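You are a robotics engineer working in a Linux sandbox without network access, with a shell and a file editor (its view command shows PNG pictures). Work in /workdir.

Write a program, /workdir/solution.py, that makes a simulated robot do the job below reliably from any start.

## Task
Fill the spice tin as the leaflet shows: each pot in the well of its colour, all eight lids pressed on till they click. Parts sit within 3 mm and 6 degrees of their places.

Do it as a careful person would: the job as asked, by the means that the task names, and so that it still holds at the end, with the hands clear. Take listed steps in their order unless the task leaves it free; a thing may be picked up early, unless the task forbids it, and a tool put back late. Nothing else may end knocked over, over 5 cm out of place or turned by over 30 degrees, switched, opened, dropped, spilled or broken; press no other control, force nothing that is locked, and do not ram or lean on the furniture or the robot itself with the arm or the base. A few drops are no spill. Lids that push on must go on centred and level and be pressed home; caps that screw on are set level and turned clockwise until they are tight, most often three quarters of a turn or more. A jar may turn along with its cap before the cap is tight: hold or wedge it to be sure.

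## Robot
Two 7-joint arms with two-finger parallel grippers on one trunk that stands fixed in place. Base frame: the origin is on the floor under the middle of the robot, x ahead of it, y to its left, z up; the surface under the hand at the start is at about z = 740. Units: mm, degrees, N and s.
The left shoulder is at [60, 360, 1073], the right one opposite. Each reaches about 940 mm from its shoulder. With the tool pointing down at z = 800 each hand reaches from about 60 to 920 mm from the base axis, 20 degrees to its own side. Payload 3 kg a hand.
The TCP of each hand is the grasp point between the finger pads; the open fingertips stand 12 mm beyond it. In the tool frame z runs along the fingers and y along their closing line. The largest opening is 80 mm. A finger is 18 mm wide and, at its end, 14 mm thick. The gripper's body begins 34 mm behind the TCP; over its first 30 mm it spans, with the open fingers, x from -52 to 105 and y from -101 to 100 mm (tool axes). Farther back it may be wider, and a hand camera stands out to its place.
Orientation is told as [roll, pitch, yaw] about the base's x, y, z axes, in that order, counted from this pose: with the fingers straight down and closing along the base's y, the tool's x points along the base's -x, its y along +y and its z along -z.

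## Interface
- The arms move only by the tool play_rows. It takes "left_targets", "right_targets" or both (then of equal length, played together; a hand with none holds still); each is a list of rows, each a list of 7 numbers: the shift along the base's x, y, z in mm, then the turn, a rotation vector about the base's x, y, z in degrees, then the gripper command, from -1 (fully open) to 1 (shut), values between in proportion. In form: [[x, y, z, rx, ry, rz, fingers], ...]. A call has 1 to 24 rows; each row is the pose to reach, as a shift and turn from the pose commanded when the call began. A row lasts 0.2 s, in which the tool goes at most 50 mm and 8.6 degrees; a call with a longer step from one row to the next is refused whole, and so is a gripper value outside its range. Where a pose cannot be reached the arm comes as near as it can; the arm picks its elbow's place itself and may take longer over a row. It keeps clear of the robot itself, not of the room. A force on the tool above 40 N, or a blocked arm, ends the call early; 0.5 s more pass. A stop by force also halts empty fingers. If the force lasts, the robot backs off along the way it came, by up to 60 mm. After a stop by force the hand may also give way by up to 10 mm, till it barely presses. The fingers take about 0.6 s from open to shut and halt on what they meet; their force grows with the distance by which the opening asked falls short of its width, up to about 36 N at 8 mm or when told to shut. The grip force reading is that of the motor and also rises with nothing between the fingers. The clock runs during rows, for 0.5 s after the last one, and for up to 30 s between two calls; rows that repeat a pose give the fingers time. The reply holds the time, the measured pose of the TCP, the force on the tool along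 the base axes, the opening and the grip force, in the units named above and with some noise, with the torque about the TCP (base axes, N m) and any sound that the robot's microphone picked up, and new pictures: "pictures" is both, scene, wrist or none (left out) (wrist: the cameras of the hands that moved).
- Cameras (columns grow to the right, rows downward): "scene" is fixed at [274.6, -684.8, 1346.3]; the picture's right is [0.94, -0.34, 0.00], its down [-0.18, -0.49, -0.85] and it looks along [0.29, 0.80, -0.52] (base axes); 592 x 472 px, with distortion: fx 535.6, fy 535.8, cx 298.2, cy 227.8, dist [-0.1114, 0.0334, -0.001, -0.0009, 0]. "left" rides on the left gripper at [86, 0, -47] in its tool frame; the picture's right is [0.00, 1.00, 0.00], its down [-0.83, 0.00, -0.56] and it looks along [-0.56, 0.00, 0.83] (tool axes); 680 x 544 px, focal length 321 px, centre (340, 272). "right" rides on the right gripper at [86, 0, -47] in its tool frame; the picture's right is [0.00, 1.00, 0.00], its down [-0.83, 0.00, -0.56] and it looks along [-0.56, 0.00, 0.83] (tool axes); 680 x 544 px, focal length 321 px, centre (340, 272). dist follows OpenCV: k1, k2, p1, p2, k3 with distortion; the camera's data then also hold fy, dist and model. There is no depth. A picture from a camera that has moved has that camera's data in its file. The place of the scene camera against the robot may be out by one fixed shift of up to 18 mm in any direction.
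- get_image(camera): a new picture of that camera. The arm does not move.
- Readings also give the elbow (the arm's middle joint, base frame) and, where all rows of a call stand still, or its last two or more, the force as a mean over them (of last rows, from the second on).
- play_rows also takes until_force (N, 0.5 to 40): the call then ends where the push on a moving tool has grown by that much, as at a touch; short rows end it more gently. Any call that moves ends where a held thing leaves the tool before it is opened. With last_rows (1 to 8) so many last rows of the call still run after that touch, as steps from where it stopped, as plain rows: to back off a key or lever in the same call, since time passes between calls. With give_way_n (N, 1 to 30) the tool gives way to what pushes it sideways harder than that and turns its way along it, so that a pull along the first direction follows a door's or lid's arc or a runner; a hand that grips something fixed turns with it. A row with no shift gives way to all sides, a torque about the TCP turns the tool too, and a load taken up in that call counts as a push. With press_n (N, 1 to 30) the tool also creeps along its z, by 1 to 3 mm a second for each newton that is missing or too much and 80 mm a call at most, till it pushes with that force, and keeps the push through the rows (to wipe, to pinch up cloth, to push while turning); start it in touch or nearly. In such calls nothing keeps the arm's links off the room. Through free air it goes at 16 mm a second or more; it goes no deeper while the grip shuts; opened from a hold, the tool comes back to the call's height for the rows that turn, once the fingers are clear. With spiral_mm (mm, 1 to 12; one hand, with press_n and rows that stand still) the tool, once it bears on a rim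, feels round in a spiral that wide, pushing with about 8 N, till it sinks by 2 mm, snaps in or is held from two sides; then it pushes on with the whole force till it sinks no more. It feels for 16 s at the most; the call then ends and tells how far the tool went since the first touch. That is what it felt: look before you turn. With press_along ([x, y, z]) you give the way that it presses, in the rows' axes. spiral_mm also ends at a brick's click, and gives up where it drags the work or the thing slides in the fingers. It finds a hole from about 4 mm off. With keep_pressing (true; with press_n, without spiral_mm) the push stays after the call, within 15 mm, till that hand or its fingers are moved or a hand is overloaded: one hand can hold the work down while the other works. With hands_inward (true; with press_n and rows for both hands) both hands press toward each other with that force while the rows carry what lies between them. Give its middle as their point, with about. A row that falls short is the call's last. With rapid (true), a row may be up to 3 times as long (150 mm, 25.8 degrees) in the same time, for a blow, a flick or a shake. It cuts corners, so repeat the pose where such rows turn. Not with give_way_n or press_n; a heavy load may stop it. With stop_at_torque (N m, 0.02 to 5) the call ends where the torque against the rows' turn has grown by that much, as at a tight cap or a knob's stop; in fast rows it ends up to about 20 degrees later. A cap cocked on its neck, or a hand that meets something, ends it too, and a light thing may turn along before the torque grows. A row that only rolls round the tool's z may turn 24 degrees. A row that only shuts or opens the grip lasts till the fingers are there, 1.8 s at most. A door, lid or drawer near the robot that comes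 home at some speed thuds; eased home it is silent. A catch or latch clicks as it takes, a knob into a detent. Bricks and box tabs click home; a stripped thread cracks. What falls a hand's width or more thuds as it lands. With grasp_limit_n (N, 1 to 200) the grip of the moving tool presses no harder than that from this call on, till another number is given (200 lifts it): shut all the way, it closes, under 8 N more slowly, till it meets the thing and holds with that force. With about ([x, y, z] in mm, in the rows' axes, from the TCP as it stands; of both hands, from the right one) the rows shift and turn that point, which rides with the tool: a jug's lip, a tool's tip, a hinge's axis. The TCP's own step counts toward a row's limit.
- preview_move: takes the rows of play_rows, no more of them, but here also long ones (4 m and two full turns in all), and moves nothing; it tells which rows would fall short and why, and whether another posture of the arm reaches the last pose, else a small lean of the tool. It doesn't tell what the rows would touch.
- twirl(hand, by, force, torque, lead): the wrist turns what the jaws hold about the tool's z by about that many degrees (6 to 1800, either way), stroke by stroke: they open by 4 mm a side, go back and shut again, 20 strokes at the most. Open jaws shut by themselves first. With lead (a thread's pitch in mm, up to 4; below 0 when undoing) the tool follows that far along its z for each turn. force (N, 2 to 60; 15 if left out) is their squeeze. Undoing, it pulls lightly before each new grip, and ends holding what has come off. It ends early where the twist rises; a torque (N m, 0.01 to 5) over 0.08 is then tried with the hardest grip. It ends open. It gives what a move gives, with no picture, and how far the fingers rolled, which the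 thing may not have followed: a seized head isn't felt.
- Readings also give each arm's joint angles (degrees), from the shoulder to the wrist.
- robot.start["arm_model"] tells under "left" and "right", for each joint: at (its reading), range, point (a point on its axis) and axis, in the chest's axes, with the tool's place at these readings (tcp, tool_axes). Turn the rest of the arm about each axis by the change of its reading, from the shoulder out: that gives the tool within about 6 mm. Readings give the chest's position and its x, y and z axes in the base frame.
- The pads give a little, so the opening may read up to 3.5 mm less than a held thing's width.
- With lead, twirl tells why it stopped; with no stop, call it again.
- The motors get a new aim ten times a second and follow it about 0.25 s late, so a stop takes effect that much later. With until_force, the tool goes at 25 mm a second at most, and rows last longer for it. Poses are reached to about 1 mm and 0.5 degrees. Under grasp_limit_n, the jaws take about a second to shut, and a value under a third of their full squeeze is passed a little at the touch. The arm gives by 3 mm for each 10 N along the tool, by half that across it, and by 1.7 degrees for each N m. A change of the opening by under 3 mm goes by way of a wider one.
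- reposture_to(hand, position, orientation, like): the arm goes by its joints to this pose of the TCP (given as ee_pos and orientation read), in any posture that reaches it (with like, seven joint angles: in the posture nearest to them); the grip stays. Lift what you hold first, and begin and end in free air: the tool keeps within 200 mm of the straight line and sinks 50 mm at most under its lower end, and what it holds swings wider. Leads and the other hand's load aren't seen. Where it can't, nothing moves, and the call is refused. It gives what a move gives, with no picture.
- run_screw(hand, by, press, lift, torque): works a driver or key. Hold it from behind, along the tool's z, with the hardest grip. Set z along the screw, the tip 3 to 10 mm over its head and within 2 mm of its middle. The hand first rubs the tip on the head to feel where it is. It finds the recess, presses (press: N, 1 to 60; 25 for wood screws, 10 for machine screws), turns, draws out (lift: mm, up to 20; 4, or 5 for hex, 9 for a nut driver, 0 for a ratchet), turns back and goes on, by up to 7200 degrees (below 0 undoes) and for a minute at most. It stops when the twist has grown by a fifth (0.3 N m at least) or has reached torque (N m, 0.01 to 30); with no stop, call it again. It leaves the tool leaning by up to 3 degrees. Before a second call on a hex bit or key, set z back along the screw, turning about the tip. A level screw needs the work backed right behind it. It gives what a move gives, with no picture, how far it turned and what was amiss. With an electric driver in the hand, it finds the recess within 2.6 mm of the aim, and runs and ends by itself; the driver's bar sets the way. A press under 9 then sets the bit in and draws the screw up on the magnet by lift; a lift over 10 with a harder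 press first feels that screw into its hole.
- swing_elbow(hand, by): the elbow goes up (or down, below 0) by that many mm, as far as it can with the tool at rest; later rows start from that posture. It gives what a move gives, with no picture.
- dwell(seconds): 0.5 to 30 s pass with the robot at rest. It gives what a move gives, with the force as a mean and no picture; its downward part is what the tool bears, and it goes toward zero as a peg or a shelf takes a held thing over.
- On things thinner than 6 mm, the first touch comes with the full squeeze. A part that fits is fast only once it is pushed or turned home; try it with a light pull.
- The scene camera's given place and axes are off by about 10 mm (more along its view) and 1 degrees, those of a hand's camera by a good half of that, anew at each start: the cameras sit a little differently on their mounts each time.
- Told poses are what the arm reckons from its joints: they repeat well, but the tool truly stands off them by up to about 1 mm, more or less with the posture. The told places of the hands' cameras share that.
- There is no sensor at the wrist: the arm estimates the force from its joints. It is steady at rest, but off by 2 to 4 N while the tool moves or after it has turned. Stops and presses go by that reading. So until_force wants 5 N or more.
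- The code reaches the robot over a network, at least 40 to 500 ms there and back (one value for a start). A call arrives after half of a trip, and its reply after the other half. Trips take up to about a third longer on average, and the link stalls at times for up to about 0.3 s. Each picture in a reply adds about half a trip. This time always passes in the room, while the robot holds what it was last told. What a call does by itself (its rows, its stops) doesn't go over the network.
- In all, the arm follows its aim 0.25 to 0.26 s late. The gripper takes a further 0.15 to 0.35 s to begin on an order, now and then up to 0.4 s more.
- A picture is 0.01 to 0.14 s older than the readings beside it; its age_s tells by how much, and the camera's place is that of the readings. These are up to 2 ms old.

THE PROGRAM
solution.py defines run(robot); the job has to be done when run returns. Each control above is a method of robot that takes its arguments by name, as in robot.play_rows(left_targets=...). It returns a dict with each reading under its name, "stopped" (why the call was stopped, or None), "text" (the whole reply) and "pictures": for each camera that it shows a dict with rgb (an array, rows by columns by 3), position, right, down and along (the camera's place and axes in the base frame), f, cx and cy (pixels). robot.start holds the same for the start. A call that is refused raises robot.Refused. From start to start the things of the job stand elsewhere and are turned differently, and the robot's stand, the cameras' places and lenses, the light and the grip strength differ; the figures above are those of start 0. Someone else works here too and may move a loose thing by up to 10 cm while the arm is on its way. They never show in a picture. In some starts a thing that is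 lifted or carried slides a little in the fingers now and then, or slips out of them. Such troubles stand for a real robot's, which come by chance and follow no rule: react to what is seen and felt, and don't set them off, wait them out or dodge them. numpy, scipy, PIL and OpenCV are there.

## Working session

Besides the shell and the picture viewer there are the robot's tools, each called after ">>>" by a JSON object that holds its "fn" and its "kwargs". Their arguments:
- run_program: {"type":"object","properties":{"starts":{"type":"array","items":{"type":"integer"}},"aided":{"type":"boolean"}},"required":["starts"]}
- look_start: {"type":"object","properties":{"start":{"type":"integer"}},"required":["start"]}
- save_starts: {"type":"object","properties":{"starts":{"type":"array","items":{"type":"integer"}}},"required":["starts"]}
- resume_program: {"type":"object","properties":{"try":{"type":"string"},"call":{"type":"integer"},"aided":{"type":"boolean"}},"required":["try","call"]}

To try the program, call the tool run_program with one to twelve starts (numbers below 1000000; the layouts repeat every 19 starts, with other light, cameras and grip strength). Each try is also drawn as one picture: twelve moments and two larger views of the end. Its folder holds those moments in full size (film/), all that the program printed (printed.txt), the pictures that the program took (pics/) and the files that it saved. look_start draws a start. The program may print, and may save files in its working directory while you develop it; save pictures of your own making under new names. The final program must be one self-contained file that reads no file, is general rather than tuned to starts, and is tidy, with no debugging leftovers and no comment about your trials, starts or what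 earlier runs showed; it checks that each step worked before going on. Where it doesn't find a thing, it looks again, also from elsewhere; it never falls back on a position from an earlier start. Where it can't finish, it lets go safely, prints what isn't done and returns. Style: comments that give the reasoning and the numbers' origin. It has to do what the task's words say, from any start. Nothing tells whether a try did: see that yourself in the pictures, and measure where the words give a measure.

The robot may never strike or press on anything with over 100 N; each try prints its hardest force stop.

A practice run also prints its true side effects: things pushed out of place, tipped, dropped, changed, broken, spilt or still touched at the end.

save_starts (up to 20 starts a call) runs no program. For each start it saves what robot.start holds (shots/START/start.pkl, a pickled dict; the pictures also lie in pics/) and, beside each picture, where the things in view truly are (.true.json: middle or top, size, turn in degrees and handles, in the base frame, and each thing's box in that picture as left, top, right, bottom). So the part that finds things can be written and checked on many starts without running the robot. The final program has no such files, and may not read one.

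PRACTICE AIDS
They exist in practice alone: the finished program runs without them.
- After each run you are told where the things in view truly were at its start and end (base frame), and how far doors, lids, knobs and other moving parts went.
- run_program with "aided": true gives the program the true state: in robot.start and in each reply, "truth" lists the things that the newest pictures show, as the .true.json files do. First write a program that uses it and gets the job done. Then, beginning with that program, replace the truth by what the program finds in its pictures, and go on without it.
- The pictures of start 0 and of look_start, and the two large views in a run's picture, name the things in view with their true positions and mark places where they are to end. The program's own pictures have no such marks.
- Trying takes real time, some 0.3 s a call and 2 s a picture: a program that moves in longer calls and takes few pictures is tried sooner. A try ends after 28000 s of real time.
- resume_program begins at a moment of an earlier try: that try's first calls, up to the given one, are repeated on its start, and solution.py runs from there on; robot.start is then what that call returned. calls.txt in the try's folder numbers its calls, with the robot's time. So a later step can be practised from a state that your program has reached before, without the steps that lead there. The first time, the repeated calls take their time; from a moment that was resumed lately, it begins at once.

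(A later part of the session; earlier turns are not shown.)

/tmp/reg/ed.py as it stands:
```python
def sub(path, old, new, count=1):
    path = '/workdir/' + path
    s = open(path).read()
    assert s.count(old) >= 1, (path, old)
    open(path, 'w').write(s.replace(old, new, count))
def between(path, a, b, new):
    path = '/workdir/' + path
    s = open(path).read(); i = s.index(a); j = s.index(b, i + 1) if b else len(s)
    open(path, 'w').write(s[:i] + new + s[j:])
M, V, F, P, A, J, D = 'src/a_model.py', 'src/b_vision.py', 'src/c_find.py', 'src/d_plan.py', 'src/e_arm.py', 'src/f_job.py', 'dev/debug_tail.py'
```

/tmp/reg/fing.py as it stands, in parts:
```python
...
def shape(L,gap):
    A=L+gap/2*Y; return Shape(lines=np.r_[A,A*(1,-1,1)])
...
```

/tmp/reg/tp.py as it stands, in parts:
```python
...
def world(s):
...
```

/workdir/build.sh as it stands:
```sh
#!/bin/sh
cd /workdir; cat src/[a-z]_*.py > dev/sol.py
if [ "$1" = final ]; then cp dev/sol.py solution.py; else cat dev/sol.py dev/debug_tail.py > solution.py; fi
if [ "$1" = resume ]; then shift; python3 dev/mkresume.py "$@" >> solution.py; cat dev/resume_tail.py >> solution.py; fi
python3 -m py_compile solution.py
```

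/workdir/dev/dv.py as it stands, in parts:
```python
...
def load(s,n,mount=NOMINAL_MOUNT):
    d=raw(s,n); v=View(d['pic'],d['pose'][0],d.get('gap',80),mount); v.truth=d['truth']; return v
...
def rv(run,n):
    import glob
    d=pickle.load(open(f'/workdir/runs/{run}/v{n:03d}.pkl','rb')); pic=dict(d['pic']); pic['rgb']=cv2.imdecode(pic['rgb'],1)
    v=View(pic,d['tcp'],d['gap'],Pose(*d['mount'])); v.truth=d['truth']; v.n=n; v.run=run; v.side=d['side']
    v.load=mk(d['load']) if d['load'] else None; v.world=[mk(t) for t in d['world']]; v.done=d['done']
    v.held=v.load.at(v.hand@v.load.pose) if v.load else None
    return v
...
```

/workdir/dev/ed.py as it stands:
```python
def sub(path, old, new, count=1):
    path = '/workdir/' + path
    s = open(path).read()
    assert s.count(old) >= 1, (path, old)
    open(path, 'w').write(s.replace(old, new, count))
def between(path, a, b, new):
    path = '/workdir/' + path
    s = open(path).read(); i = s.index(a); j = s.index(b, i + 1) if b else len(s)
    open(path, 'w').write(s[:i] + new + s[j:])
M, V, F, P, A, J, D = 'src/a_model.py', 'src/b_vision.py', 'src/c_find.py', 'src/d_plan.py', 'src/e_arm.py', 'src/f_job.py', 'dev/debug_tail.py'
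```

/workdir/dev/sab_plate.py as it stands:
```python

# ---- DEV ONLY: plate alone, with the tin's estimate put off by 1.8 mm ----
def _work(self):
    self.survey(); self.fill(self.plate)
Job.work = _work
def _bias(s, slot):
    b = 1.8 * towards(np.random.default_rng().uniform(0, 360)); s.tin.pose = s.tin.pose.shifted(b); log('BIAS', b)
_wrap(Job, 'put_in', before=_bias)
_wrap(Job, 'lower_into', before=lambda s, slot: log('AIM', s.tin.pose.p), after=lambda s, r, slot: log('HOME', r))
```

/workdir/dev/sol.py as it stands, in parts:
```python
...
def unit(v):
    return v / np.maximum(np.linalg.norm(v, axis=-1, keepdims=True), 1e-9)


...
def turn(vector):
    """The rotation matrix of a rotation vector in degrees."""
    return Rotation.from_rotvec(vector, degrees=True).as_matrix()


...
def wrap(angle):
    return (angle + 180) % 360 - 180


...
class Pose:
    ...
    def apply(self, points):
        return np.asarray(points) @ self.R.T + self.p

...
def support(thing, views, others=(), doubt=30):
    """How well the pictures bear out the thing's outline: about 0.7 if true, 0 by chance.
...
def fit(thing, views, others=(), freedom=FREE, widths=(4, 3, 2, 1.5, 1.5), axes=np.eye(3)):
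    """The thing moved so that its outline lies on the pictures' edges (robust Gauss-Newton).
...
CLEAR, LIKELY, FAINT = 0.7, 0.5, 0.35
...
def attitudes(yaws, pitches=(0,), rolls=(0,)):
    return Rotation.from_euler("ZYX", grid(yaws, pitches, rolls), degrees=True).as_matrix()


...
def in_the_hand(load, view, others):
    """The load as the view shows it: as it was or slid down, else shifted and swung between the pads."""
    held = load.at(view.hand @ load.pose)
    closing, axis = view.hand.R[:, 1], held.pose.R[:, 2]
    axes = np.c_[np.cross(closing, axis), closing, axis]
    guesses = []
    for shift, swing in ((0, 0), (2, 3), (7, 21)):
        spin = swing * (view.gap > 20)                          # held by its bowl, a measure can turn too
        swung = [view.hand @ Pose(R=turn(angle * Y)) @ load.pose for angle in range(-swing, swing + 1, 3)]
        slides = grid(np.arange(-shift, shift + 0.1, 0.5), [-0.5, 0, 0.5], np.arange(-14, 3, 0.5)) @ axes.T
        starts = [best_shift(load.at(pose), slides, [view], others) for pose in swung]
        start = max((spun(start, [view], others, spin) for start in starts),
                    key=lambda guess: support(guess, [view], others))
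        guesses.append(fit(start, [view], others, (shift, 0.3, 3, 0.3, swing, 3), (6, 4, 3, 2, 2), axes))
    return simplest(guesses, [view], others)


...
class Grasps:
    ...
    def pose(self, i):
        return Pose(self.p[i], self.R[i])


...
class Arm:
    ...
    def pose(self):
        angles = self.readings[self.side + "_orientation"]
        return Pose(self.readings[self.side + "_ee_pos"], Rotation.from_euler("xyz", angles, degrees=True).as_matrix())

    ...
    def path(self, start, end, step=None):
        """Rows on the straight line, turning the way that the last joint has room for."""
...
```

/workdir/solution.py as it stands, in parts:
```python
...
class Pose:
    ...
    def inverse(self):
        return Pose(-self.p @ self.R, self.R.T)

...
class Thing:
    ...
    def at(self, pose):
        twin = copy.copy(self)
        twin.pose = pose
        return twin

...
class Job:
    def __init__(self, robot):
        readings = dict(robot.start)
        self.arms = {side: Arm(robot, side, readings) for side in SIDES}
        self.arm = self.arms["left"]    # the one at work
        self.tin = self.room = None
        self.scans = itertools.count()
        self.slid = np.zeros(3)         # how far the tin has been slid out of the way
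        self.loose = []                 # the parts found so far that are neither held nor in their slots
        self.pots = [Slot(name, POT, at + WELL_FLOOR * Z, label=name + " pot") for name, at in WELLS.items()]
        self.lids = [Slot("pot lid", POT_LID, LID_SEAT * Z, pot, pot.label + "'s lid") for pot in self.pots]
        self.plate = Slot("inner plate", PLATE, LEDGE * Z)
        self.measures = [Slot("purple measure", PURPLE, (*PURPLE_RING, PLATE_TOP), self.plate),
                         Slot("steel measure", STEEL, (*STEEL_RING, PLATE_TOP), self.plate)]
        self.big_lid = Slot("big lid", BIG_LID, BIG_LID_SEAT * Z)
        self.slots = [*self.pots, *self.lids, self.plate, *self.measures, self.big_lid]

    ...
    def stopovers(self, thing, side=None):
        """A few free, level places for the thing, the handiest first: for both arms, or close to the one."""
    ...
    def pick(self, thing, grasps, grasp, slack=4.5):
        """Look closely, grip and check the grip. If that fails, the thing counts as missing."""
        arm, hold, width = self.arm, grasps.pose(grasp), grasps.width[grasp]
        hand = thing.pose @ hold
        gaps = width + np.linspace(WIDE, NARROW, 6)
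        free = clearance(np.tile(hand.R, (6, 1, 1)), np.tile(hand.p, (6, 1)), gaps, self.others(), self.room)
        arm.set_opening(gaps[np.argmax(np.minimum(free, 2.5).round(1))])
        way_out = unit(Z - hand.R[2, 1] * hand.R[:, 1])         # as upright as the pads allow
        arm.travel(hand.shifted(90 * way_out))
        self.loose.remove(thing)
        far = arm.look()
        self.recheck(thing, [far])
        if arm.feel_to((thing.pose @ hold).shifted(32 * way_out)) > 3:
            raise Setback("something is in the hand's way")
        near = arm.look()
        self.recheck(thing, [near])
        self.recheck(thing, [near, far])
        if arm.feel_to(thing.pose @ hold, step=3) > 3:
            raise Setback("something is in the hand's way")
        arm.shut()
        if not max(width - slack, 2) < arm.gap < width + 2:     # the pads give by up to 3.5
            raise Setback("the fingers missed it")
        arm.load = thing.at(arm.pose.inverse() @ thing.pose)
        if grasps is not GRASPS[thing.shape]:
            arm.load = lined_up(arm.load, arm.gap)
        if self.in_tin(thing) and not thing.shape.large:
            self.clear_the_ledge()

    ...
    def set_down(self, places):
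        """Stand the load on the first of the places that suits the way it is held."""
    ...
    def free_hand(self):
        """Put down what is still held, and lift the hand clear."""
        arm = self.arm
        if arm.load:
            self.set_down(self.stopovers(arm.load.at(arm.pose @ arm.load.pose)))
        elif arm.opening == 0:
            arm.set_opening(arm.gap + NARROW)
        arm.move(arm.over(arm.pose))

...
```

>>> {"fn": "run_program", "kwargs": {"starts": [167,168,169,170,171], "aided": true}}

```text
start 167: the program ran to its end; ended at 184 s after 102 calls; force stops 0; side effects: none; picture: runs/029_start167/film.png
truly, at the start (base frame, mm): round spice tin middle [667.0, 102.0, 790.0], turned 1.0 degrees; salt pot middle [514.0, 107.0, 771.0], turned -178.0 degrees; chilli pot middle [436.0, 23.0, 759.0], turned -98.0 degrees; turmeric pot middle [446.0, 424.0, 759.0], turned 117.0 degrees; mustard pot middle [593.0, 343.0, 771.0], turned 29.0 degrees; curry leaf pot middle [454.0, -238.0, 759.0], turned 98.0 degrees; dal pot middle [426.0, 252.0, 759.0], turned -46.0 degrees; cumin pot middle [534.0, -82.0, 771.0], turned 113.0 degrees; small steel measure middle [732.0, 232.0, 757.0], turned 0.0 degrees; purple measure middle [729.0, -72.0, 759.0], turned 0.0 degrees; notched inner plate middle [777.0, 450.0, 762.0], turned 176.0 degrees; pot lid middle [571.0, 556.0, 752.0], turned 7.0 degrees; pot lid middle [518.0, -1.0, 764.0], turned 171.0 degrees; pot lid middle [436.0, 114.0, 752.0], turned -136.0 degrees; pot lid middle [527.0, -231.0, 764.0], turned -5.0 degrees; pot lid middle [535.0, -158.0, 764.0], turned 174.0 degrees
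truly, at the end (base frame, mm): round spice tin middle [667.0, 102.0, 790.0], turned 1.0 degrees; salt pot middle [514.0, 107.0, 771.0], turned -178.0 degrees; chilli pot middle [436.0, 23.0, 759.0], turned -98.0 degrees; turmeric pot middle [446.0, 424.0, 759.0], turned 117.0 degrees; mustard pot middle [593.0, 343.0, 771.0], turned 29.0 degrees; curry leaf pot middle [454.0, -238.0, 759.0], turned 98.0 degrees; dal pot middle [426.0, 252.0, 759.0], turned -46.0 degrees; cumin pot middle [534.0, -82.0, 771.0], turned 113.0 degrees; small steel measure middle [732.0, 232.0, 757.0], turned 0.0 degrees; purple measure middle [729.0, -72.0, 759.0], turned 0.0 degrees; notched inner plate middle [668.0, 101.0, 824.0], turned 1.0 degrees; pot lid middle [571.0, 556.0, 752.0], turned 7.0 degrees; pot lid middle [518.0, -1.0, 764.0], turned 171.0 degrees; pot lid middle [436.0, 114.0, 752.0], turned -136.0 degrees; pot lid middle [527.0, -231.0, 764.0], turned -5.0 degrees; pot lid middle [535.0, -158.0, 764.0], turned 174.0 degrees
Not done: salt pot, chilli pot, turmeric pot, mustard pot, curry leaf pot, dal pot, cumin pot, salt pot's lid, chilli pot's lid, turmeric pot's lid, mustard pot's lid, curry leaf pot's lid, dal pot's lid, cumin pot's lid, purple measure, steel measure, big lid

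start 168: the program ran to its end; ended at 196 s after 104 calls; force stops 0; side effects: none; picture: runs/029_start168/film.png
truly, at the start (base frame, mm): round spice tin middle [735.0, 80.0, 790.0], turned -90.0 degrees; salt pot middle [658.0, 543.0, 759.0], turned -179.0 degrees; chilli pot middle [626.0, -185.0, 771.0], turned -87.0 degrees; turmeric pot middle [584.0, 403.0, 771.0], turned -136.0 degrees; mustard pot middle [559.0, 164.0, 771.0], turned 15.0 degrees; curry leaf pot middle [655.0, -401.0, 759.0], turned 163.0 degrees; dal pot middle [483.0, 305.0, 759.0], turned 45.0 degrees; cumin pot middle [470.0, -167.0, 759.0], turned -100.0 degrees; small steel measure middle [476.0, 230.0, 745.0], turned -180.0 degrees; purple measure middle [779.0, -72.0, 759.0], turned 0.0 degrees; notched inner plate middle [767.0, 392.0, 762.0], turned -90.0 degrees; pot lid middle [590.0, 246.0, 764.0], turned 64.0 degrees; pot lid middle [477.0, 455.0, 752.0], turned -58.0 degrees; pot lid middle [567.0, 80.0, 764.0], turned -90.0 degrees; pot lid middle [487.0, 40.0, 752.0], turned -1.0 degrees; pot lid middle [475.0, 122.0, 752.0], turned 72.0 degrees
truly, at the end (base frame, mm): round spice tin middle [736.0, 80.0, 790.0], turned -90.0 degrees; salt pot middle [658.0, 543.0, 759.0], turned -179.0 degrees; chilli pot middle [626.0, -185.0, 771.0], turned -87.0 degrees; turmeric pot middle [584.0, 403.0, 771.0], turned -136.0 degrees; mustard pot middle [559.0, 164.0, 771.0], turned 15.0 degrees; curry leaf pot middle [655.0, -401.0, 759.0], turned 163.0 degrees; dal pot middle [483.0, 305.0, 759.0], turned 45.0 degrees; cumin pot middle [470.0, -167.0, 759.0], turned -100.0 degrees; small steel measure middle [476.0, 230.0, 745.0], turned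 -180.0 degrees; purple measure middle [779.0, -72.0, 759.0], turned 0.0 degrees; notched inner plate middle [737.0, 80.0, 824.0], turned -90.0 degrees; pot lid middle [590.0, 246.0, 764.0], turned 64.0 degrees; pot lid middle [477.0, 455.0, 752.0], turned -58.0 degrees; pot lid middle [567.0, 80.0, 764.0], turned -90.0 degrees; pot lid middle [487.0, 40.0, 752.0], turned -1.0 degrees; pot lid middle [475.0, 122.0, 752.0], turned 72.0 degrees
Not done: salt pot, chilli pot, turmeric pot, mustard pot, curry leaf pot, dal pot, cumin pot, salt pot's lid, chilli pot's lid, turmeric pot's lid, mustard pot's lid, curry leaf pot's lid, dal pot's lid, cumin pot's lid, purple measure, steel measure, big lid

start 169: the program ran to its end; ended at 180 s after 104 calls; force stops 0; side effects: none; picture: runs/029_start169/film.png
truly, at the start (base frame, mm): round spice tin middle [651.0, 226.0, 790.0], turned 95.0 degrees; salt pot middle [536.0, 656.0, 771.0], turned 15.0 degrees; chilli pot middle [564.0, -22.0, 771.0], turned -14.0 degrees; turmeric pot middle [456.0, 314.0, 759.0], turned -176.0 degrees; mustard pot middle [425.0, 567.0, 759.0], turned 57.0 degrees; curry leaf pot middle [489.0, -109.0, 771.0], turned 53.0 degrees; dal pot middle [423.0, 483.0, 759.0], turned 114.0 degrees; cumin pot middle [593.0, 65.0, 771.0], turned -90.0 degrees; small steel measure middle [708.0, 415.0, 757.0], turned -171.0 degrees; purple measure middle [729.0, 78.0, 759.0], turned 0.0 degrees; notched inner plate middle [759.0, 559.0, 762.0], turned -6.0 degrees; pot lid middle [602.0, 449.0, 764.0], turned 138.0 degrees; pot lid middle [418.0, 123.0, 752.0], turned 76.0 degrees; pot lid middle [422.0, 233.0, 752.0], turned 60.0 degrees; pot lid middle [418.0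, 11.0, 752.0], turned 7.0 degrees; pot lid middle [517.0, 74.0, 764.0], turned -90.0 degrees
truly, at the end (base frame, mm): round spice tin middle [650.0, 226.0, 790.0], turned 95.0 degrees; salt pot middle [536.0, 656.0, 771.0], turned 15.0 degrees; chilli pot middle [564.0, -22.0, 771.0], turned -14.0 degrees; turmeric pot middle [456.0, 314.0, 759.0], turned -176.0 degrees; mustard pot middle [425.0, 567.0, 759.0], turned 57.0 degrees; curry leaf pot middle [489.0, -109.0, 771.0], turned 53.0 degrees; dal pot middle [423.0, 483.0, 759.0], turned 114.0 degrees; cumin pot middle [593.0, 65.0, 771.0], turned -90.0 degrees; small steel measure middle [708.0, 415.0, 757.0], turned -171.0 degrees; purple measure middle [729.0, 78.0, 759.0], turned 0.0 degrees; notched inner plate middle [650.0, 226.0, 824.0], turned 95.0 degrees; pot lid middle [602.0, 449.0, 764.0], turned 138.0 degrees; pot lid middle [418.0, 123.0, 752.0], turned 76.0 degrees; pot lid middle [422.0, 233.0, 752.0], turned 60.0 degrees; pot lid middle [418.0, 11.0, 752.0], turned 7.0 degrees; pot lid middle [517.0, 74.0, 764.0], turned -90.0 degrees
Not done: salt pot, chilli pot, turmeric pot, mustard pot, curry leaf pot, dal pot, cumin pot, salt pot's lid, chilli pot's lid, turmeric pot's lid, mustard pot's lid, curry leaf pot's lid, dal pot's lid, cumin pot's lid, purple measure, steel measure, big lid

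start 170: the program ran to its end; ended at 261 s after 154 calls; force stops 0; side effects: none; picture: runs/029_start170/film.png
truly, at the start (base frame, mm): round spice tin middle [790.0, 78.0, 790.0], turned -90.0 degrees; salt pot middle [643.0, 467.0, 771.0], turned -126.0 degrees; chilli pot middle [590.0, -133.0, 771.0], turned -4.0 degrees; turmeric pot middle [543.0, 331.0, 759.0], turned 103.0 degrees; mustard pot middle [618.0, 216.0, 771.0], turned -174.0 degrees; curry leaf pot middle [527.0, -341.0, 759.0], turned -34.0 degrees; dal pot middle [524.0, 446.0, 759.0], turned 137.0 degrees; cumin pot middle [525.0, -232.0, 759.0], turned 167.0 degrees; small steel measure middle [838.0, 229.0, 757.0], turned 0.0 degrees; purple measure middle [823.0, -82.0, 759.0], turned -166.0 degrees; notched inner plate middle [858.0, 447.0, 762.0], turned 14.0 degrees; pot lid middle [630.0, 138.0, 764.0], turned 74.0 degrees; pot lid middle [552.0, -20.0, 752.0], turned -75.0 degrees; pot lid middle [665.0, -72.0, 764.0], turned 99.0 degrees; pot lid middle [634.0, 43.0, 764.0], turned 163.0 degrees; pot lid middle [530.0, 121.0, 752.0], turned 95.0 degrees
truly, at the end (base frame, mm): round spice tin middle [790.0, 78.0, 790.0], turned -90.0 degrees; salt pot middle [643.0, 467.0, 771.0], turned -126.0 degrees; chilli pot middle [590.0, -133.0, 771.0], turned -4.0 degrees; turmeric pot middle [543.0, 331.0, 759.0], turned 103.0 degrees; mustard pot middle [618.0, 216.0, 771.0], turned -174.0 degrees; curry leaf pot middle [527.0, -341.0, 759.0], turned -34.0 degrees; dal pot middle [524.0, 446.0, 759.0], turned 137.0 degrees; cumin pot middle [525.0, -232.0, 759.0], turned 167.0 degrees; small steel measure middle [838.0, 229.0, 757.0], turned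 0.0 degrees; purple measure middle [823.0, -82.0, 759.0], turned -166.0 degrees; notched inner plate middle [789.0, 78.0, 824.0], turned -90.0 degrees; pot lid middle [630.0, 138.0, 764.0], turned 74.0 degrees; pot lid middle [552.0, -20.0, 752.0], turned -75.0 degrees; pot lid middle [665.0, -72.0, 764.0], turned 99.0 degrees; pot lid middle [634.0, 43.0, 764.0], turned 163.0 degrees; pot lid middle [530.0, 121.0, 752.0], turned 95.0 degrees
inner plate: it did not go home
Not done: salt pot, chilli pot, turmeric pot, mustard pot, curry leaf pot, dal pot, cumin pot, salt pot's lid, chilli pot's lid, turmeric pot's lid, mustard pot's lid, curry leaf pot's lid, dal pot's lid, cumin pot's lid, purple measure, steel measure, big lid

start 171: the program ran to its end; ended at 213 s after 100 calls; force stops 0; side effects: none; picture: runs/029_start171/film.png
truly, at the start (base frame, mm): round spice tin middle [735.0, 180.0, 790.0], turned -90.0 degrees; salt pot middle [591.0, 503.0, 771.0], turned 25.0 degrees; chilli pot middle [477.0, 57.0, 759.0], turned 161.0 degrees; turmeric pot middle [585.0, 259.0, 771.0], turned 87.0 degrees; mustard pot middle [661.0, 331.0, 771.0], turned 131.0 degrees; curry leaf pot middle [559.0, -243.0, 771.0], turned -158.0 degrees; dal pot middle [556.0, 601.0, 771.0], turned -78.0 degrees; cumin pot middle [643.0, 15.0, 771.0], turned -90.0 degrees; small steel measure middle [782.0, 332.0, 757.0], turned 0.0 degrees; purple measure middle [779.0, 28.0, 759.0], turned 0.0 degrees; notched inner plate middle [793.0, 586.0, 762.0], turned 37.0 degrees; pot lid middle [474.0, 356.0, 752.0], turned 172.0 degrees; pot lid middle [494.0, 269.0, 752.0], turned 3.0 degrees; pot lid middle [578.0, 373.0, 764.0], turned 99.0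 degrees; pot lid middle [479.0, -34.0, 752.0], turned -112.0 degrees; pot lid middle [588.0, -154.0, 764.0], turned 3.0 degrees
truly, at the end (base frame, mm): round spice tin middle [734.0, 179.0, 790.0], turned -90.0 degrees; salt pot middle [591.0, 503.0, 771.0], turned 25.0 degrees; chilli pot middle [477.0, 57.0, 759.0], turned 161.0 degrees; turmeric pot middle [585.0, 259.0, 771.0], turned 87.0 degrees; mustard pot middle [661.0, 331.0, 771.0], turned 131.0 degrees; curry leaf pot middle [559.0, -243.0, 771.0], turned -158.0 degrees; dal pot middle [556.0, 601.0, 771.0], turned -78.0 degrees; cumin pot middle [643.0, 15.0, 771.0], turned -90.0 degrees; purple measure middle [779.0, 28.0, 759.0], turned 0.0 degrees; notched inner plate middle [734.0, 178.0, 824.0], turned -90.0 degrees; pot lid middle [474.0, 356.0, 752.0], turned 172.0 degrees; pot lid middle [494.0, 269.0, 752.0], turned 3.0 degrees; pot lid middle [578.0, 373.0, 764.0], turned 99.0 degrees; pot lid middle [479.0, -34.0, 752.0], turned -112.0 degrees; pot lid middle [588.0, -154.0, 764.0], turned 3.0 degrees; pot lid middle [624.0, -55.0, 764.0], turned 178.0 degrees
inner plate: it did not go home
inner plate: there is no place to put it down
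inner plate: there is no place to put it down
inner plate: there is no place to put it down
inner plate: there is no place to put it down
inner plate: there is no place to put it down
inner plate: there is no place to put it down
inner plate: there is no place to put it down
inner plate: there is no place to put it down
inner plate: there is no place to put it down
inner plate: there is no place to put it down
inner plate: there is no place to put it down
Stopped: the inner plate could not be put in.
Not done: salt pot, chilli pot, turmeric pot, mustard pot, curry leaf pot, dal pot, cumin pot, salt pot's lid, chilli pot's lid, turmeric pot's lid, mustard pot's lid, curry leaf pot's lid, dal pot's lid, cumin pot's lid, inner plate, purple measure, steel measure, big lid
```

```bash
cd /workdir; for r in runs/029*; do echo == $r; grep -E "tin \[|BIAS|AIM|HOME|  load|play" $r/log.txt | tail -n +2 | cut -c1-135; done
```

```text
== runs/029_start167
[110]   tin [24, 25] True 0.85 [666.9 101.7 751.5] y0.9 t0.0 err [-0.1 -0.3 -0.5] tilt 0.0/0 dyaw -0.1
[123] BIAS [1.7 0.5 0. ]
[123] AIM [668.7 102.2 751.5]
[133]   load 28 0.65 0.67 0.67 [ -0.2   0.1 -19.5] axis [ 0.1 -0. ] gap 21.0 err [ 0.4  0.6 -0.7] tilt 0.3/0 dyaw 0.0
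[136]   load 29 0.66 0.67 0.67 [ -0.2   0.  -19.4] axis [ 0.1 -0.1] gap 21.0 err [ 0.2  0.8 -0.5] tilt 0.2/0 dyaw 0.1
[141]     play l {'until_force': 7} left [ -0.4  -0.  -12.1] F [-1.3, 0.2, -1.7] gap 21.0 ['stopped in row 9 (left hand): FORCE']
[141]   load 30 0.47 0.54 0.54 [ -0.3   0.3 -19.7] axis [ 1.1 -0.1] gap 21.0 err [ 0.3 -0.  -1.3] tilt 1.0/2 dyaw -0.4
[141] HOME False
[141] AIM [668.2 101.6 751.5]
[144]   load 31 0.61 0.64 0.65 [ -0.3   0.5 -19.5] axis [ 1.1 -1.2] gap 21.0 err [-0.1  0.4 -0.8] tilt 1.2/2 dyaw 0.3
[147]   load 32 0.58 0.65 0.65 [ -0.3   0.5 -19.3] axis [ 1.1 -1.4] gap 21.0 err [-0.   0.  -0.7] tilt 0.2/1 dyaw -0.2
[153]     play l {'until_force': 7} left [ 0.5 -0.1 -6.8] F [0.6, 0.3, 0.4] gap 21.0 ['stopped in row 13 (left hand): the force on the 
[153]   load 33 0.42 0.55 0.55 [ -1.5   1.  -19.4] axis [ 4.7 -2.1] gap 21.0 err [ 0.4 -0.1 -1.5] tilt 3.6/4 dyaw -0.3
[153] HOME False
[153] AIM [667.7 101.2 751.5]
[156]   load 34 0.63 0.64 0.64 [ -1.5   1.2 -19.1] axis [ 4.7 -3.1] gap 20.6 err [ 0.4  0.3 -1.1] tilt 0.9/1 dyaw -0.6
[159]   load 35 0.62 0.63 0.63 [ -1.5   1.2 -19. ] axis [ 4.7 -3.2] gap 20.6 err [ 0.3  0.1 -1. ] tilt 0.3/1 dyaw -0.2
[165] HOME True
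[177]   tin [36, 37] True 0.81 [667.1 101.5 751.6] y0.9 t0.0 err [ 0.1 -0.5 -0.4] tilt 0.0/0 dyaw -0.1
== runs/029_start168
[119]   tin [24, 25] True 0.84 [735.4  78.6 751.9] y-90.0 t0.0 err [ 0.4 -1.4 -0.1] tilt 0.0/0 dyaw -0.0
[134] BIAS [ 1.8 -0.2  0. ]
[134] AIM [737.2  78.4 751.9]
[139]   load 28 0.57 0.59 0.59 [ -0.3   0.1 -18.3] axis [-0.1 -0.3] gap 20.6 err [-0.3 -2.  -0.9] tilt 0.0/0 dyaw 0.1
[143]   load 29 0.59 0.61 0.61 [ -0.3   0.1 -18.2] axis [-0.1 -0.3] gap 20.6 err [-0.8 -1.3 -0. ] tilt 0.0/0 dyaw 0.2
[148]     play l {'until_force': 7} left [ -0.1   0.4 -12. ] F [-1.7, -1.2, 0.7] gap 20.6 ['stopped in row 8 (left hand): FORCE']
[148]   load 30 0.33 0.62 0.62 [  0.6   0.1 -18.2] axis [-2.4 -0.4] gap 20.6 err [-0.2 -1.1 -0.8] tilt 2.6/3 dyaw -0.1
[148] HOME False
[148] AIM [736.5  78.5 751.9]
[151]   load 31 0.63 0.62 0.62 [  0.6   0.1 -18.2] axis [-2.4 -0.4] gap 20.6 err [ 0.1 -0.7 -0.3] tilt 0.7/1 dyaw 0.3
[156]   load 32 0.63 0.63 0.63 [  0.6   0.1 -18.1] axis [-2.4 -0.4] gap 20.6 err [-0.3 -1.2 -0.1] tilt 0.2/0 dyaw -0.1
[161]     play l {'until_force': 7} left [ -0.5  -0.1 -12.1] F [1.1, 0.1, -0.3] gap 20.6 ['stopped in row 8 (left hand): FORCE']
[161]   load 33 0.35 0.64 0.64 [  1.5   0.1 -18. ] axis [-5.  -0.5] gap 20.6 err [-0.6 -1.4 -0.7] tilt 3.0/3 dyaw 0.1
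[161] HOME False
[161] AIM [735.8  78.6 751.9]
[165]   load 34 0.64 0.64 0.64 [  1.5   0.1 -18. ] axis [-5.  -0.5] gap 20.6 err [-0.2 -1.9 -0.7] tilt 0.1/0 dyaw 0.1
[169]   load 35 0.65 0.65 0.65 [  1.5   0.2 -18. ] axis [-5.  -0.5] gap 20.6 err [-0.5 -1.5  0.6] tilt 0.1/0 dyaw 0.1
[175] HOME True
[188]   tin [36, 37] True 0.83 [735.7  78.6 752.2] y-90.0 t0.0 err [-0.3 -1.4  0.2] tilt 0.0/0 dyaw -0.0
== runs/029_start169
[111]   tin [23, 24] True 0.84 [650.1 226.7 750.8] y95.3 t0.0 err [-0.9  0.7 -1.2] tilt 0.0/0 dyaw 0.3
[124] BIAS [-1.8 -0.4  0. ]
[124] AIM [648.3 226.3 750.8]
[130]   load 27 0.60 0.63 0.63 [  0.2   0.  -18.8] axis [ 0.4 -0.1] gap 20.6 err [-0.3 -0.7 -1. ] tilt 0.4/1 dyaw -0.4
[133]   load 28 0.59 0.63 0.63 [  0.2   0.  -18.8] axis [ 0.4 -0. ] gap 20.6 err [-1.  -0.7 -0.5] tilt 0.2/0 dyaw -0.5
[137]     play l {'until_force': 7} left [ -0.   -0.7 -13.7] F [1.8, 1.4, -1.8] gap 20.6 ['stopped in row 8 (left hand): FORCE']
[137]   load 29 0.61 0.64 0.64 [  0.3   0.3 -18.7] axis [ 0.4 -0.8] gap 20.6 err [-0.8  0.2 -1.1] tilt 1.3/1 dyaw -0.3
[137] HOME False
[137] AIM [648.8 225.8 750.8]
[140]   load 30 0.62 0.65 0.65 [  0.3   0.3 -18.7] axis [ 0.4 -0.8] gap 20.6 err [-1.3 -0.1 -0.4] tilt 0.1/0 dyaw 0.1
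[144]   load 31 0.61 0.63 0.63 [  0.3   0.3 -18.7] axis [ 0.4 -0.8] gap 20.6 err [-0.7 -0.2 -1. ] tilt 0.3/1 dyaw 0.1
[149]     play l {'until_force': 7} left [-1.   0.1 -7.4] F [2.4, -2.0, -0.6] gap 20.6 ['stopped in row 13 (left hand): the force on th
[149]   load 32 0.30 0.33 0.33 [  0.3   0.9 -15.8] axis [ 0.4 -0.8] gap 20.6 err [-0.8 -0.8  1.4] tilt 0.8/5 dyaw 0.3
[149] HOME False
[149] AIM [649.1 225.1 750.8]
[152]   load 33 0.27 0.31 0.32 [  0.3   0.9 -15.9] axis [ 0.4 -0.5] gap 20.6 err [-0.8 -0.6  1. ] tilt 0.3/4 dyaw 0.2
[155]   load 34 0.26 0.29 0.24 [  0.3   0.9 -15.8] axis [ 0.4 -0.6] gap 20.6 err [-0.5 -0.4  1.5] tilt 0.3/4 dyaw 0.3
[161] HOME True
[174]   tin [35, 36] True 0.82 [649.2 227.2 751. ] y95.3 t0.0 err [-0.8  1.2 -1. ] tilt 0.0/0 dyaw 0.3
== runs/029_start170
[122]   tin [26, 27] True 0.82 [790.1  77.8 751.4] y-90.1 t0.0 err [ 0.1 -0.2 -0.6] tilt 0.0/0 dyaw -0.1
[136] BIAS [-1.6  0.7  0. ]
[136] AIM [788.5  78.5 751.4]
[141]   load 30 0.61 0.68 0.68 [ -3.2   0.1 -18.8] axis [10. -0.] gap 20.9 err [-0.5  0.3 -0.1] tilt 0.3/0 dyaw -0.0
[144]   load 31 0.62 0.66 0.66 [ -3.2   0.1 -18.8] axis [10. -0.] gap 20.9 err [-0.4  0.6 -0.3] tilt 0.2/0 dyaw 0.6
[149]     play l {'until_force': 7} left [-0.6 -0.2 -9.6] F [1.2, -1.0, -1.1] gap 20.9 ['stopped in row 11 (left hand): the force on th
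[149]   load 32 0.37 0.37 0.37 [ -3.1  -0.5 -18.3] axis [10.   0.4] gap 20.9 err [-0.4 -0.4 -0.1] tilt 0.8/4 dyaw -0.3
[149] HOME False
[149] AIM [789.2  78.6 751.4]
[152]   load 33 0.33 0.37 0.38 [ -3.1  -0.5 -18.2] axis [10.1  0.7] gap 20.9 err [-0.   0.2 -0. ] tilt 0.2/3 dyaw -0.4
[155]   load 34 0.32 0.42 0.42 [ -3.7  -0.3 -20.1] axis [13.1  1.2] gap 20.9 err [-0.3  0.1 -1.8] tilt 3.1/3 dyaw -0.6
[160]     play l {'until_force': 7} left [-0.1  0.2 -9.6] F [-0.6, -0.1, 0.8] gap 20.9 ['stopped in row 12 (left hand): the force on th
[160]   load 35 0.41 0.39 0.39 [ -3.3  -0.2 -18.6] axis [13.1  1.5] gap 20.9 err [ 0.4 -0.7 -1. ] tilt 0.3/3 dyaw -0.4
[160] HOME False
[160] AIM [789.8  78.9 751.4]
[163]   load 36 0.39 0.64 0.64 [ -4.4  -0.8 -18.5] axis [15.4  2.3] gap 20.9 err [-0.1  0.2 -1. ] tilt 2.7/3 dyaw -0.2
[166]   load 37 0.65 0.65 0.65 [ -4.4  -0.7 -18.5] axis [15.4  2.3] gap 20.9 err [-0.2 -0.2 -1. ] tilt 0.2/0 dyaw 0.3
[171]     play l {'until_force': 7} left [ 0.2  1.2 -6.8] F [0.1, -1.1, -1.0] gap 20.5 ['stopped in row 13 (left hand): the force on th
[171]   load 38 0.30 0.38 0.38 [ -4.5  -0.2 -16.9] axis [18.1  1.6] gap 20.5 err [ 0.  -0.1  0.1] tilt 2.9/4 dyaw -0.2
[171] HOME False
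[177]   load 39 0.45 0.53 0.53 [ -5.5  -0.1 -17.3] axis [18.3  0.8] gap 20.5 err [-0.1  0.7 -0.7] tilt 0.8/1 dyaw -0.1
[205]   tin [42, 43] True 0.83 [789.4  78.1 751.6] y-89.9 t0.0 err [-0.6  0.1 -0.4] tilt 0.0/0 dyaw 0.1
[218] BIAS [ 0.7 -1.7  0. ]
[218] AIM [790.1  76.5 751.6]
[222]   load 46 0.46 0.58 0.58 [  0.5  -0.  -18. ] axis [ 0. -0.] gap 20.5 err [-0.7 -0.5 -0.4] tilt 0.4/0 dyaw 0.4
[225]   load 47 0.58 0.58 0.58 [  0.5  -0.  -18. ] axis [ 0. -0.] gap 20.5 err [-0.6 -0.4 -0.4] tilt 0.1/0 dyaw -0.1
[230]     play l {'until_force': 7} left [ 0.1 -0.3 -9.8] F [-0.8, 0.1, -1.5] gap 20.5 ['stopped in row 10 (left hand): the force on th
[230]   load 48 0.31 0.60 0.60 [  1.6  -0.5 -17.9] axis [-3.2  1.2] gap 20.5 err [-0.6 -0.5 -1.2] tilt 3.5/4 dyaw -0.2
[230] HOME False
[230] AIM [789.5  76.9 751.6]
[233]   load 49 0.61 0.61 0.61 [  1.6  -0.4 -17.9] axis [-3.2  1.2] gap 20.5 err [-0.5 -0.7 -0.4] tilt 0.2/0 dyaw 0.2
[236]   load 50 0.61 0.61 0.61 [  1.6  -0.4 -17.9] axis [-3.2  1.2] gap 20.5 err [ 0.2 -0.  -0.1] tilt 0.2/0 dyaw 0.2
[241] HOME True
[252]   tin [51, 52] True 0.77 [789.5  77.9 751.5] y-89.9 t0.0 err [-0.5 -0.1 -0.5] tilt 0.0/0 dyaw 0.1
== runs/029_start171
[119]   tin [23, 24] True 0.83 [734.6 179.5 751.1] y-90.2 t0.0 err [-0.4 -0.5 -0.9] tilt 0.0/0 dyaw -0.2
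[136] BIAS [-1.5 -0.9  0. ]
[136] AIM [733.1 178.5 751.1]
[143]   load 27 0.56 0.59 0.59 [ -0.   -0.1 -18.6] axis [-0.1  0.7] gap 21.1 err [ 0.3  0.4 -1.3] tilt 0.1/0 dyaw -0.5
[147]   load 28 0.58 0.61 0.61 [ -0.   -0.1 -18.6] axis [-0.1  0.7] gap 21.1 err [-0.6  0.4 -0.9] tilt 0.0/0 dyaw -0.0
[152]     play l {'until_force': 7} left [ -0.4  -0.9 -10.3] F [-0.2, 0.5, -2.0] gap 21.1 ['stopped in row 10 (left hand): the force on
[152]   load 29 0.28 0.29 0.29 [ -0.   -0.7 -21.2] axis [-0.1  1.1] gap 21.1 err [ 0.1  0.2 -3.8] tilt 0.5/4 dyaw -0.1
[152] HOME False
[152] AIM [733.7 178.9 751.1]
[156]   load 30 0.27 0.30 0.30 [ -0.   -0.7 -21.1] axis [-0.1  1.3] gap 21.1 err [-0.4  0.9 -4.2] tilt 0.5/4 dyaw -0.7
[160]   load 31 0.26 0.27 0.27 [ -0.   -0.5 -21. ] axis [-0.1  1.7] gap 21.1 err [-0.2  0.3 -3. ] tilt 0.3/3 dyaw -0.2
[166]     play l {'until_force': 7} left [ 0.1 -0.2 -7.9] F [-0.1, 0.5, -2.6] gap 20.9 ['stopped in row 12 (left hand): the force on th
[166]   load 32 0.26 0.31 0.31 [ -0.   -1.  -21.3] axis [-0.1  1.8] gap 20.9 err [-0.9  0.9 -4.1] tilt 0.5/4 dyaw -0.8
[166] HOME False
[166] AIM [734.4 179.1 751.1]
[169]   load 33 0.25 0.28 0.28 [ -0.   -0.9 -21.3] axis [-0.1  1.8] gap 20.9 err [-0.7  1.3 -4.5] tilt 0.3/3 dyaw -0.4
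[173]   load 34 0.26 0.29 0.29 [ -0.   -1.  -21.3] axis [-0.1  1.7] gap 20.9 err [-0.1  0.7 -4.7] tilt 0.3/4 dyaw -0.2
[179]     play l {'until_force': 7} left [ 0.2 -0.5 -4.8] F [-0.4, 0.5, 0.8] gap 21.1 ['stopped in row 14 (left hand): the force on the
[179]   load 35 0.23 0.31 0.31 [  1.6  -0.8 -21.2] axis [-2.9  1.9] gap 21.1 err [-0.2 -0.3 -4.6] tilt 2.7/5 dyaw -0.9
[179] HOME False
[203]     play l {'until_force': 6} left [  0.    0.  -99.2] F [0.0, 1.1, 0.4] gap 20.9 ['stopped in row 2 (left hand): FORCE']
```

```bash
cd /workdir; python3 - <<'E'
import sys; sys.path.insert(0,'dev')
from ed import *
sub(F,"""    for shift, swing in ((0, 0), (2, 3), (7, 21)):
        spin = swing * (view.gap > 20)                          # held by its bowl, a measure can turn too
        swung = [view.hand @ Pose(R=turn(angle * Y)) @ load.pose for angle in range(-swing, swing + 1, 3)]
""","""    for shift, swing, roll in ((0, 0, 0), (2, 3, 0), (7, 21, 0), (1, 6, 6)):
        # The rounded knob of a large part can also roll on the pads, once the part has met something.
        if roll and (not load.shape.large or max(support(guess, [view], others) for guess in guesses) > LIKELY):
            break
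        spin = swing * (view.gap > 20)                          # held by its bowl, a measure can turn too
        swung = [view.hand @ Pose(R=R) @ load.pose
                 for R in attitudes([0], range(-swing, swing + 1, 3), range(-roll, roll + 1, 2))]
""")
sub(F,"""        guesses.append(fit(start, [view], others, (shift, 0.3, 3, 0.3, swing, 3), (6, 4, 3, 2, 2), axes))
""","""        freedom = shift, 0.3 + roll / 3, 3, 0.3 + roll, swing, 3
        guesses.append(fit(start, [view], others, freedom, (6, 4, 3, 2, 2), axes))
""")
E
./build.sh; cat > /tmp/t1.py <<'E'
import sys,time,re,glob; sys.path.insert(0,'/workdir/dev')
from dv import *
import sol
S=sol.simplest; G=[]
def s2(g,v,o=()): G[:]=[round(float(support(x,v,o)),2) for x in g]; return S(g,v,o)
sol.simplest=s2
for run,ns in (('029_start167',(30,33)),('029_start169',(29,32,33)),('029_start170',(32,33,35,38)),('029_start171',(29,30,32,35)),('025_start150',(99,100))):
  for n in ns:
    v=rv(run,n); t=time.process_time(); h=in_the_hand(v.load,v,v.world[:1]); T=[x for x in v.truth if 'plate' in x['name']][0]
    print(run,n,G,f'tilt {h.pose.tilt:.1f}/{T["tilt"]}',h.pose.apply((0,0,10.3))-T['centre'],'dyaw %.1f'%wrap(h.pose.yaw-T['yaw']),'lean',unit(h.pose.R[:2,2]),f'{time.process_time()-t:.1f}s')
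E
python3 /tmp/t1.py; for r in runs/02[5-8]*; do [ -f $r/log.txt ] && awk '/PLAN big/{f=1} f&&/  load /{printf "%s/%s ",$4,$5}' $r/log.txt; done
```

```text
029_start167 30 [0.47, 0.54, 0.54] tilt 0.2/2 [ 0.31  0.01 -0.85] dyaw -0.4 lean [-0.71  0.71] 1.2s
029_start167 33 [0.42, 0.55, 0.55] tilt 3.6/4 [ 0.42 -0.11 -1.47] dyaw -0.3 lean [-0.81 -0.59] 1.1s
029_start169 29 [0.61, 0.64, 0.64] tilt 1.3/1 [-0.8   0.15 -1.05] dyaw -0.3 lean [ 0.65 -0.76] 1.2s
029_start169 32 [0.3, 0.33, 0.28, 0.63] tilt 4.8/5 [-0.76 -0.63 -0.86] dyaw 0.3 lean [ 0.85 -0.53] 1.7s
029_start169 33 [0.27, 0.31, 0.31, 0.65] tilt 4.1/4 [-0.74 -0.46 -1.18] dyaw 0.4 lean [ 0.9  -0.45] 1.6s
029_start170 32 [0.38, 0.37, 0.37, 0.67] tilt 4.0/4 [-0.27 -0.5  -0.71] dyaw 0.0 lean [ 0.81 -0.59] 1.4s
029_start170 33 [0.32, 0.38, 0.38, 0.66] tilt 3.4/3 [ 0.06  0.08 -0.64] dyaw 0.1 lean [ 0.7  -0.72] 1.5s
029_start170 35 [0.39, 0.4, 0.4, 0.66] tilt 2.6/3 [-0.13 -0.31 -1.26] dyaw 0.6 lean [ 0.66 -0.75] 1.5s
029_start170 38 [0.31, 0.37, 0.38, 0.66] tilt 4.1/4 [-0.22  0.29 -1.31] dyaw -0.0 lean [-0.29 -0.96] 1.3s
029_start171 29 [0.28, 0.29, 0.28, 0.59] tilt 4.2/4 [ 0.15 -0.24 -0.55] dyaw 0.1 lean [0.79 0.62] 1.6s
029_start171 30 [0.27, 0.3, 0.3, 0.58] tilt 3.8/4 [-0.39  0.47 -1.03] dyaw -0.4 lean [0.72 0.69] 1.6s
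029_start171 32 [0.26, 0.31, 0.31, 0.6] tilt 4.4/4 [-0.72  0.35 -0.54] dyaw -0.5 lean [0.63 0.77] 1.7s
029_start171 35 [0.22, 0.31, 0.31, 0.64] tilt 4.9/5 [-0.56 -0.12 -1.25] dyaw -0.7 lean [0.36 0.93] 1.7s
025_start150 99 [0.25, 0.43, 0.41, 0.64] tilt 4.8/5 [-0.3  -0.72 -1.48] dyaw -0.3 lean [-0.95 -0.31] 1.6s
025_start150 100 [0.42, 0.42, 0.42, 0.64] tilt 2.7/3 [-0.49 -0.74 -1.52] dyaw -0.7 lean [-0.63  0.78] 1.6s
0.61/0.64 0.61/0.64 0.60/0.60 0.66/0.71 0.66/0.70 0.31/0.44 0.44/0.42 0.47/0.45 0.67/0.71 0.70/0.72 0.50/0.63 0.64/0.64 0.64/0.65 0.66/0.67 0.61/0.64 0.61/0.63 0.48/0.64 0.68/0.68 0.51/0.54 0.52/0.54 0.56/0.56 0.51/0.51 0.51/0.47 0.65/0.76 0.53/0.58 0.52/0.57 0.54/0.70 0.70/0.70 0.49/0.57 0.57/0.57 0.59/0.69 0.49/0.58 0.59/0.59 
```

```bash
cd /workdir; python3 - <<'E'
import sys; sys.path.insert(0,'dev')
from ed import *
sub(J,"""            self.set_down(self.stopovers(arm.load.at(arm.pose @ arm.load.pose)))
""","""            self.set_down(self.stopovers(arm.load.at(arm.pose @ arm.load.pose)) or [self.picked_from])
""")
sub(J,"""        arm.load = thing.at(arm.pose.inverse() @ thing.pose)
""","""        arm.load, self.picked_from = thing.at(arm.pose.inverse() @ thing.pose), thing.pose
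""")
sub(J,"        self.tin = self.room = None\n","        self.tin = self.room = self.picked_from = None\n")
E
./build.sh; cat dev/sab_plate.py >> solution.py
```

```text
(no output)
```

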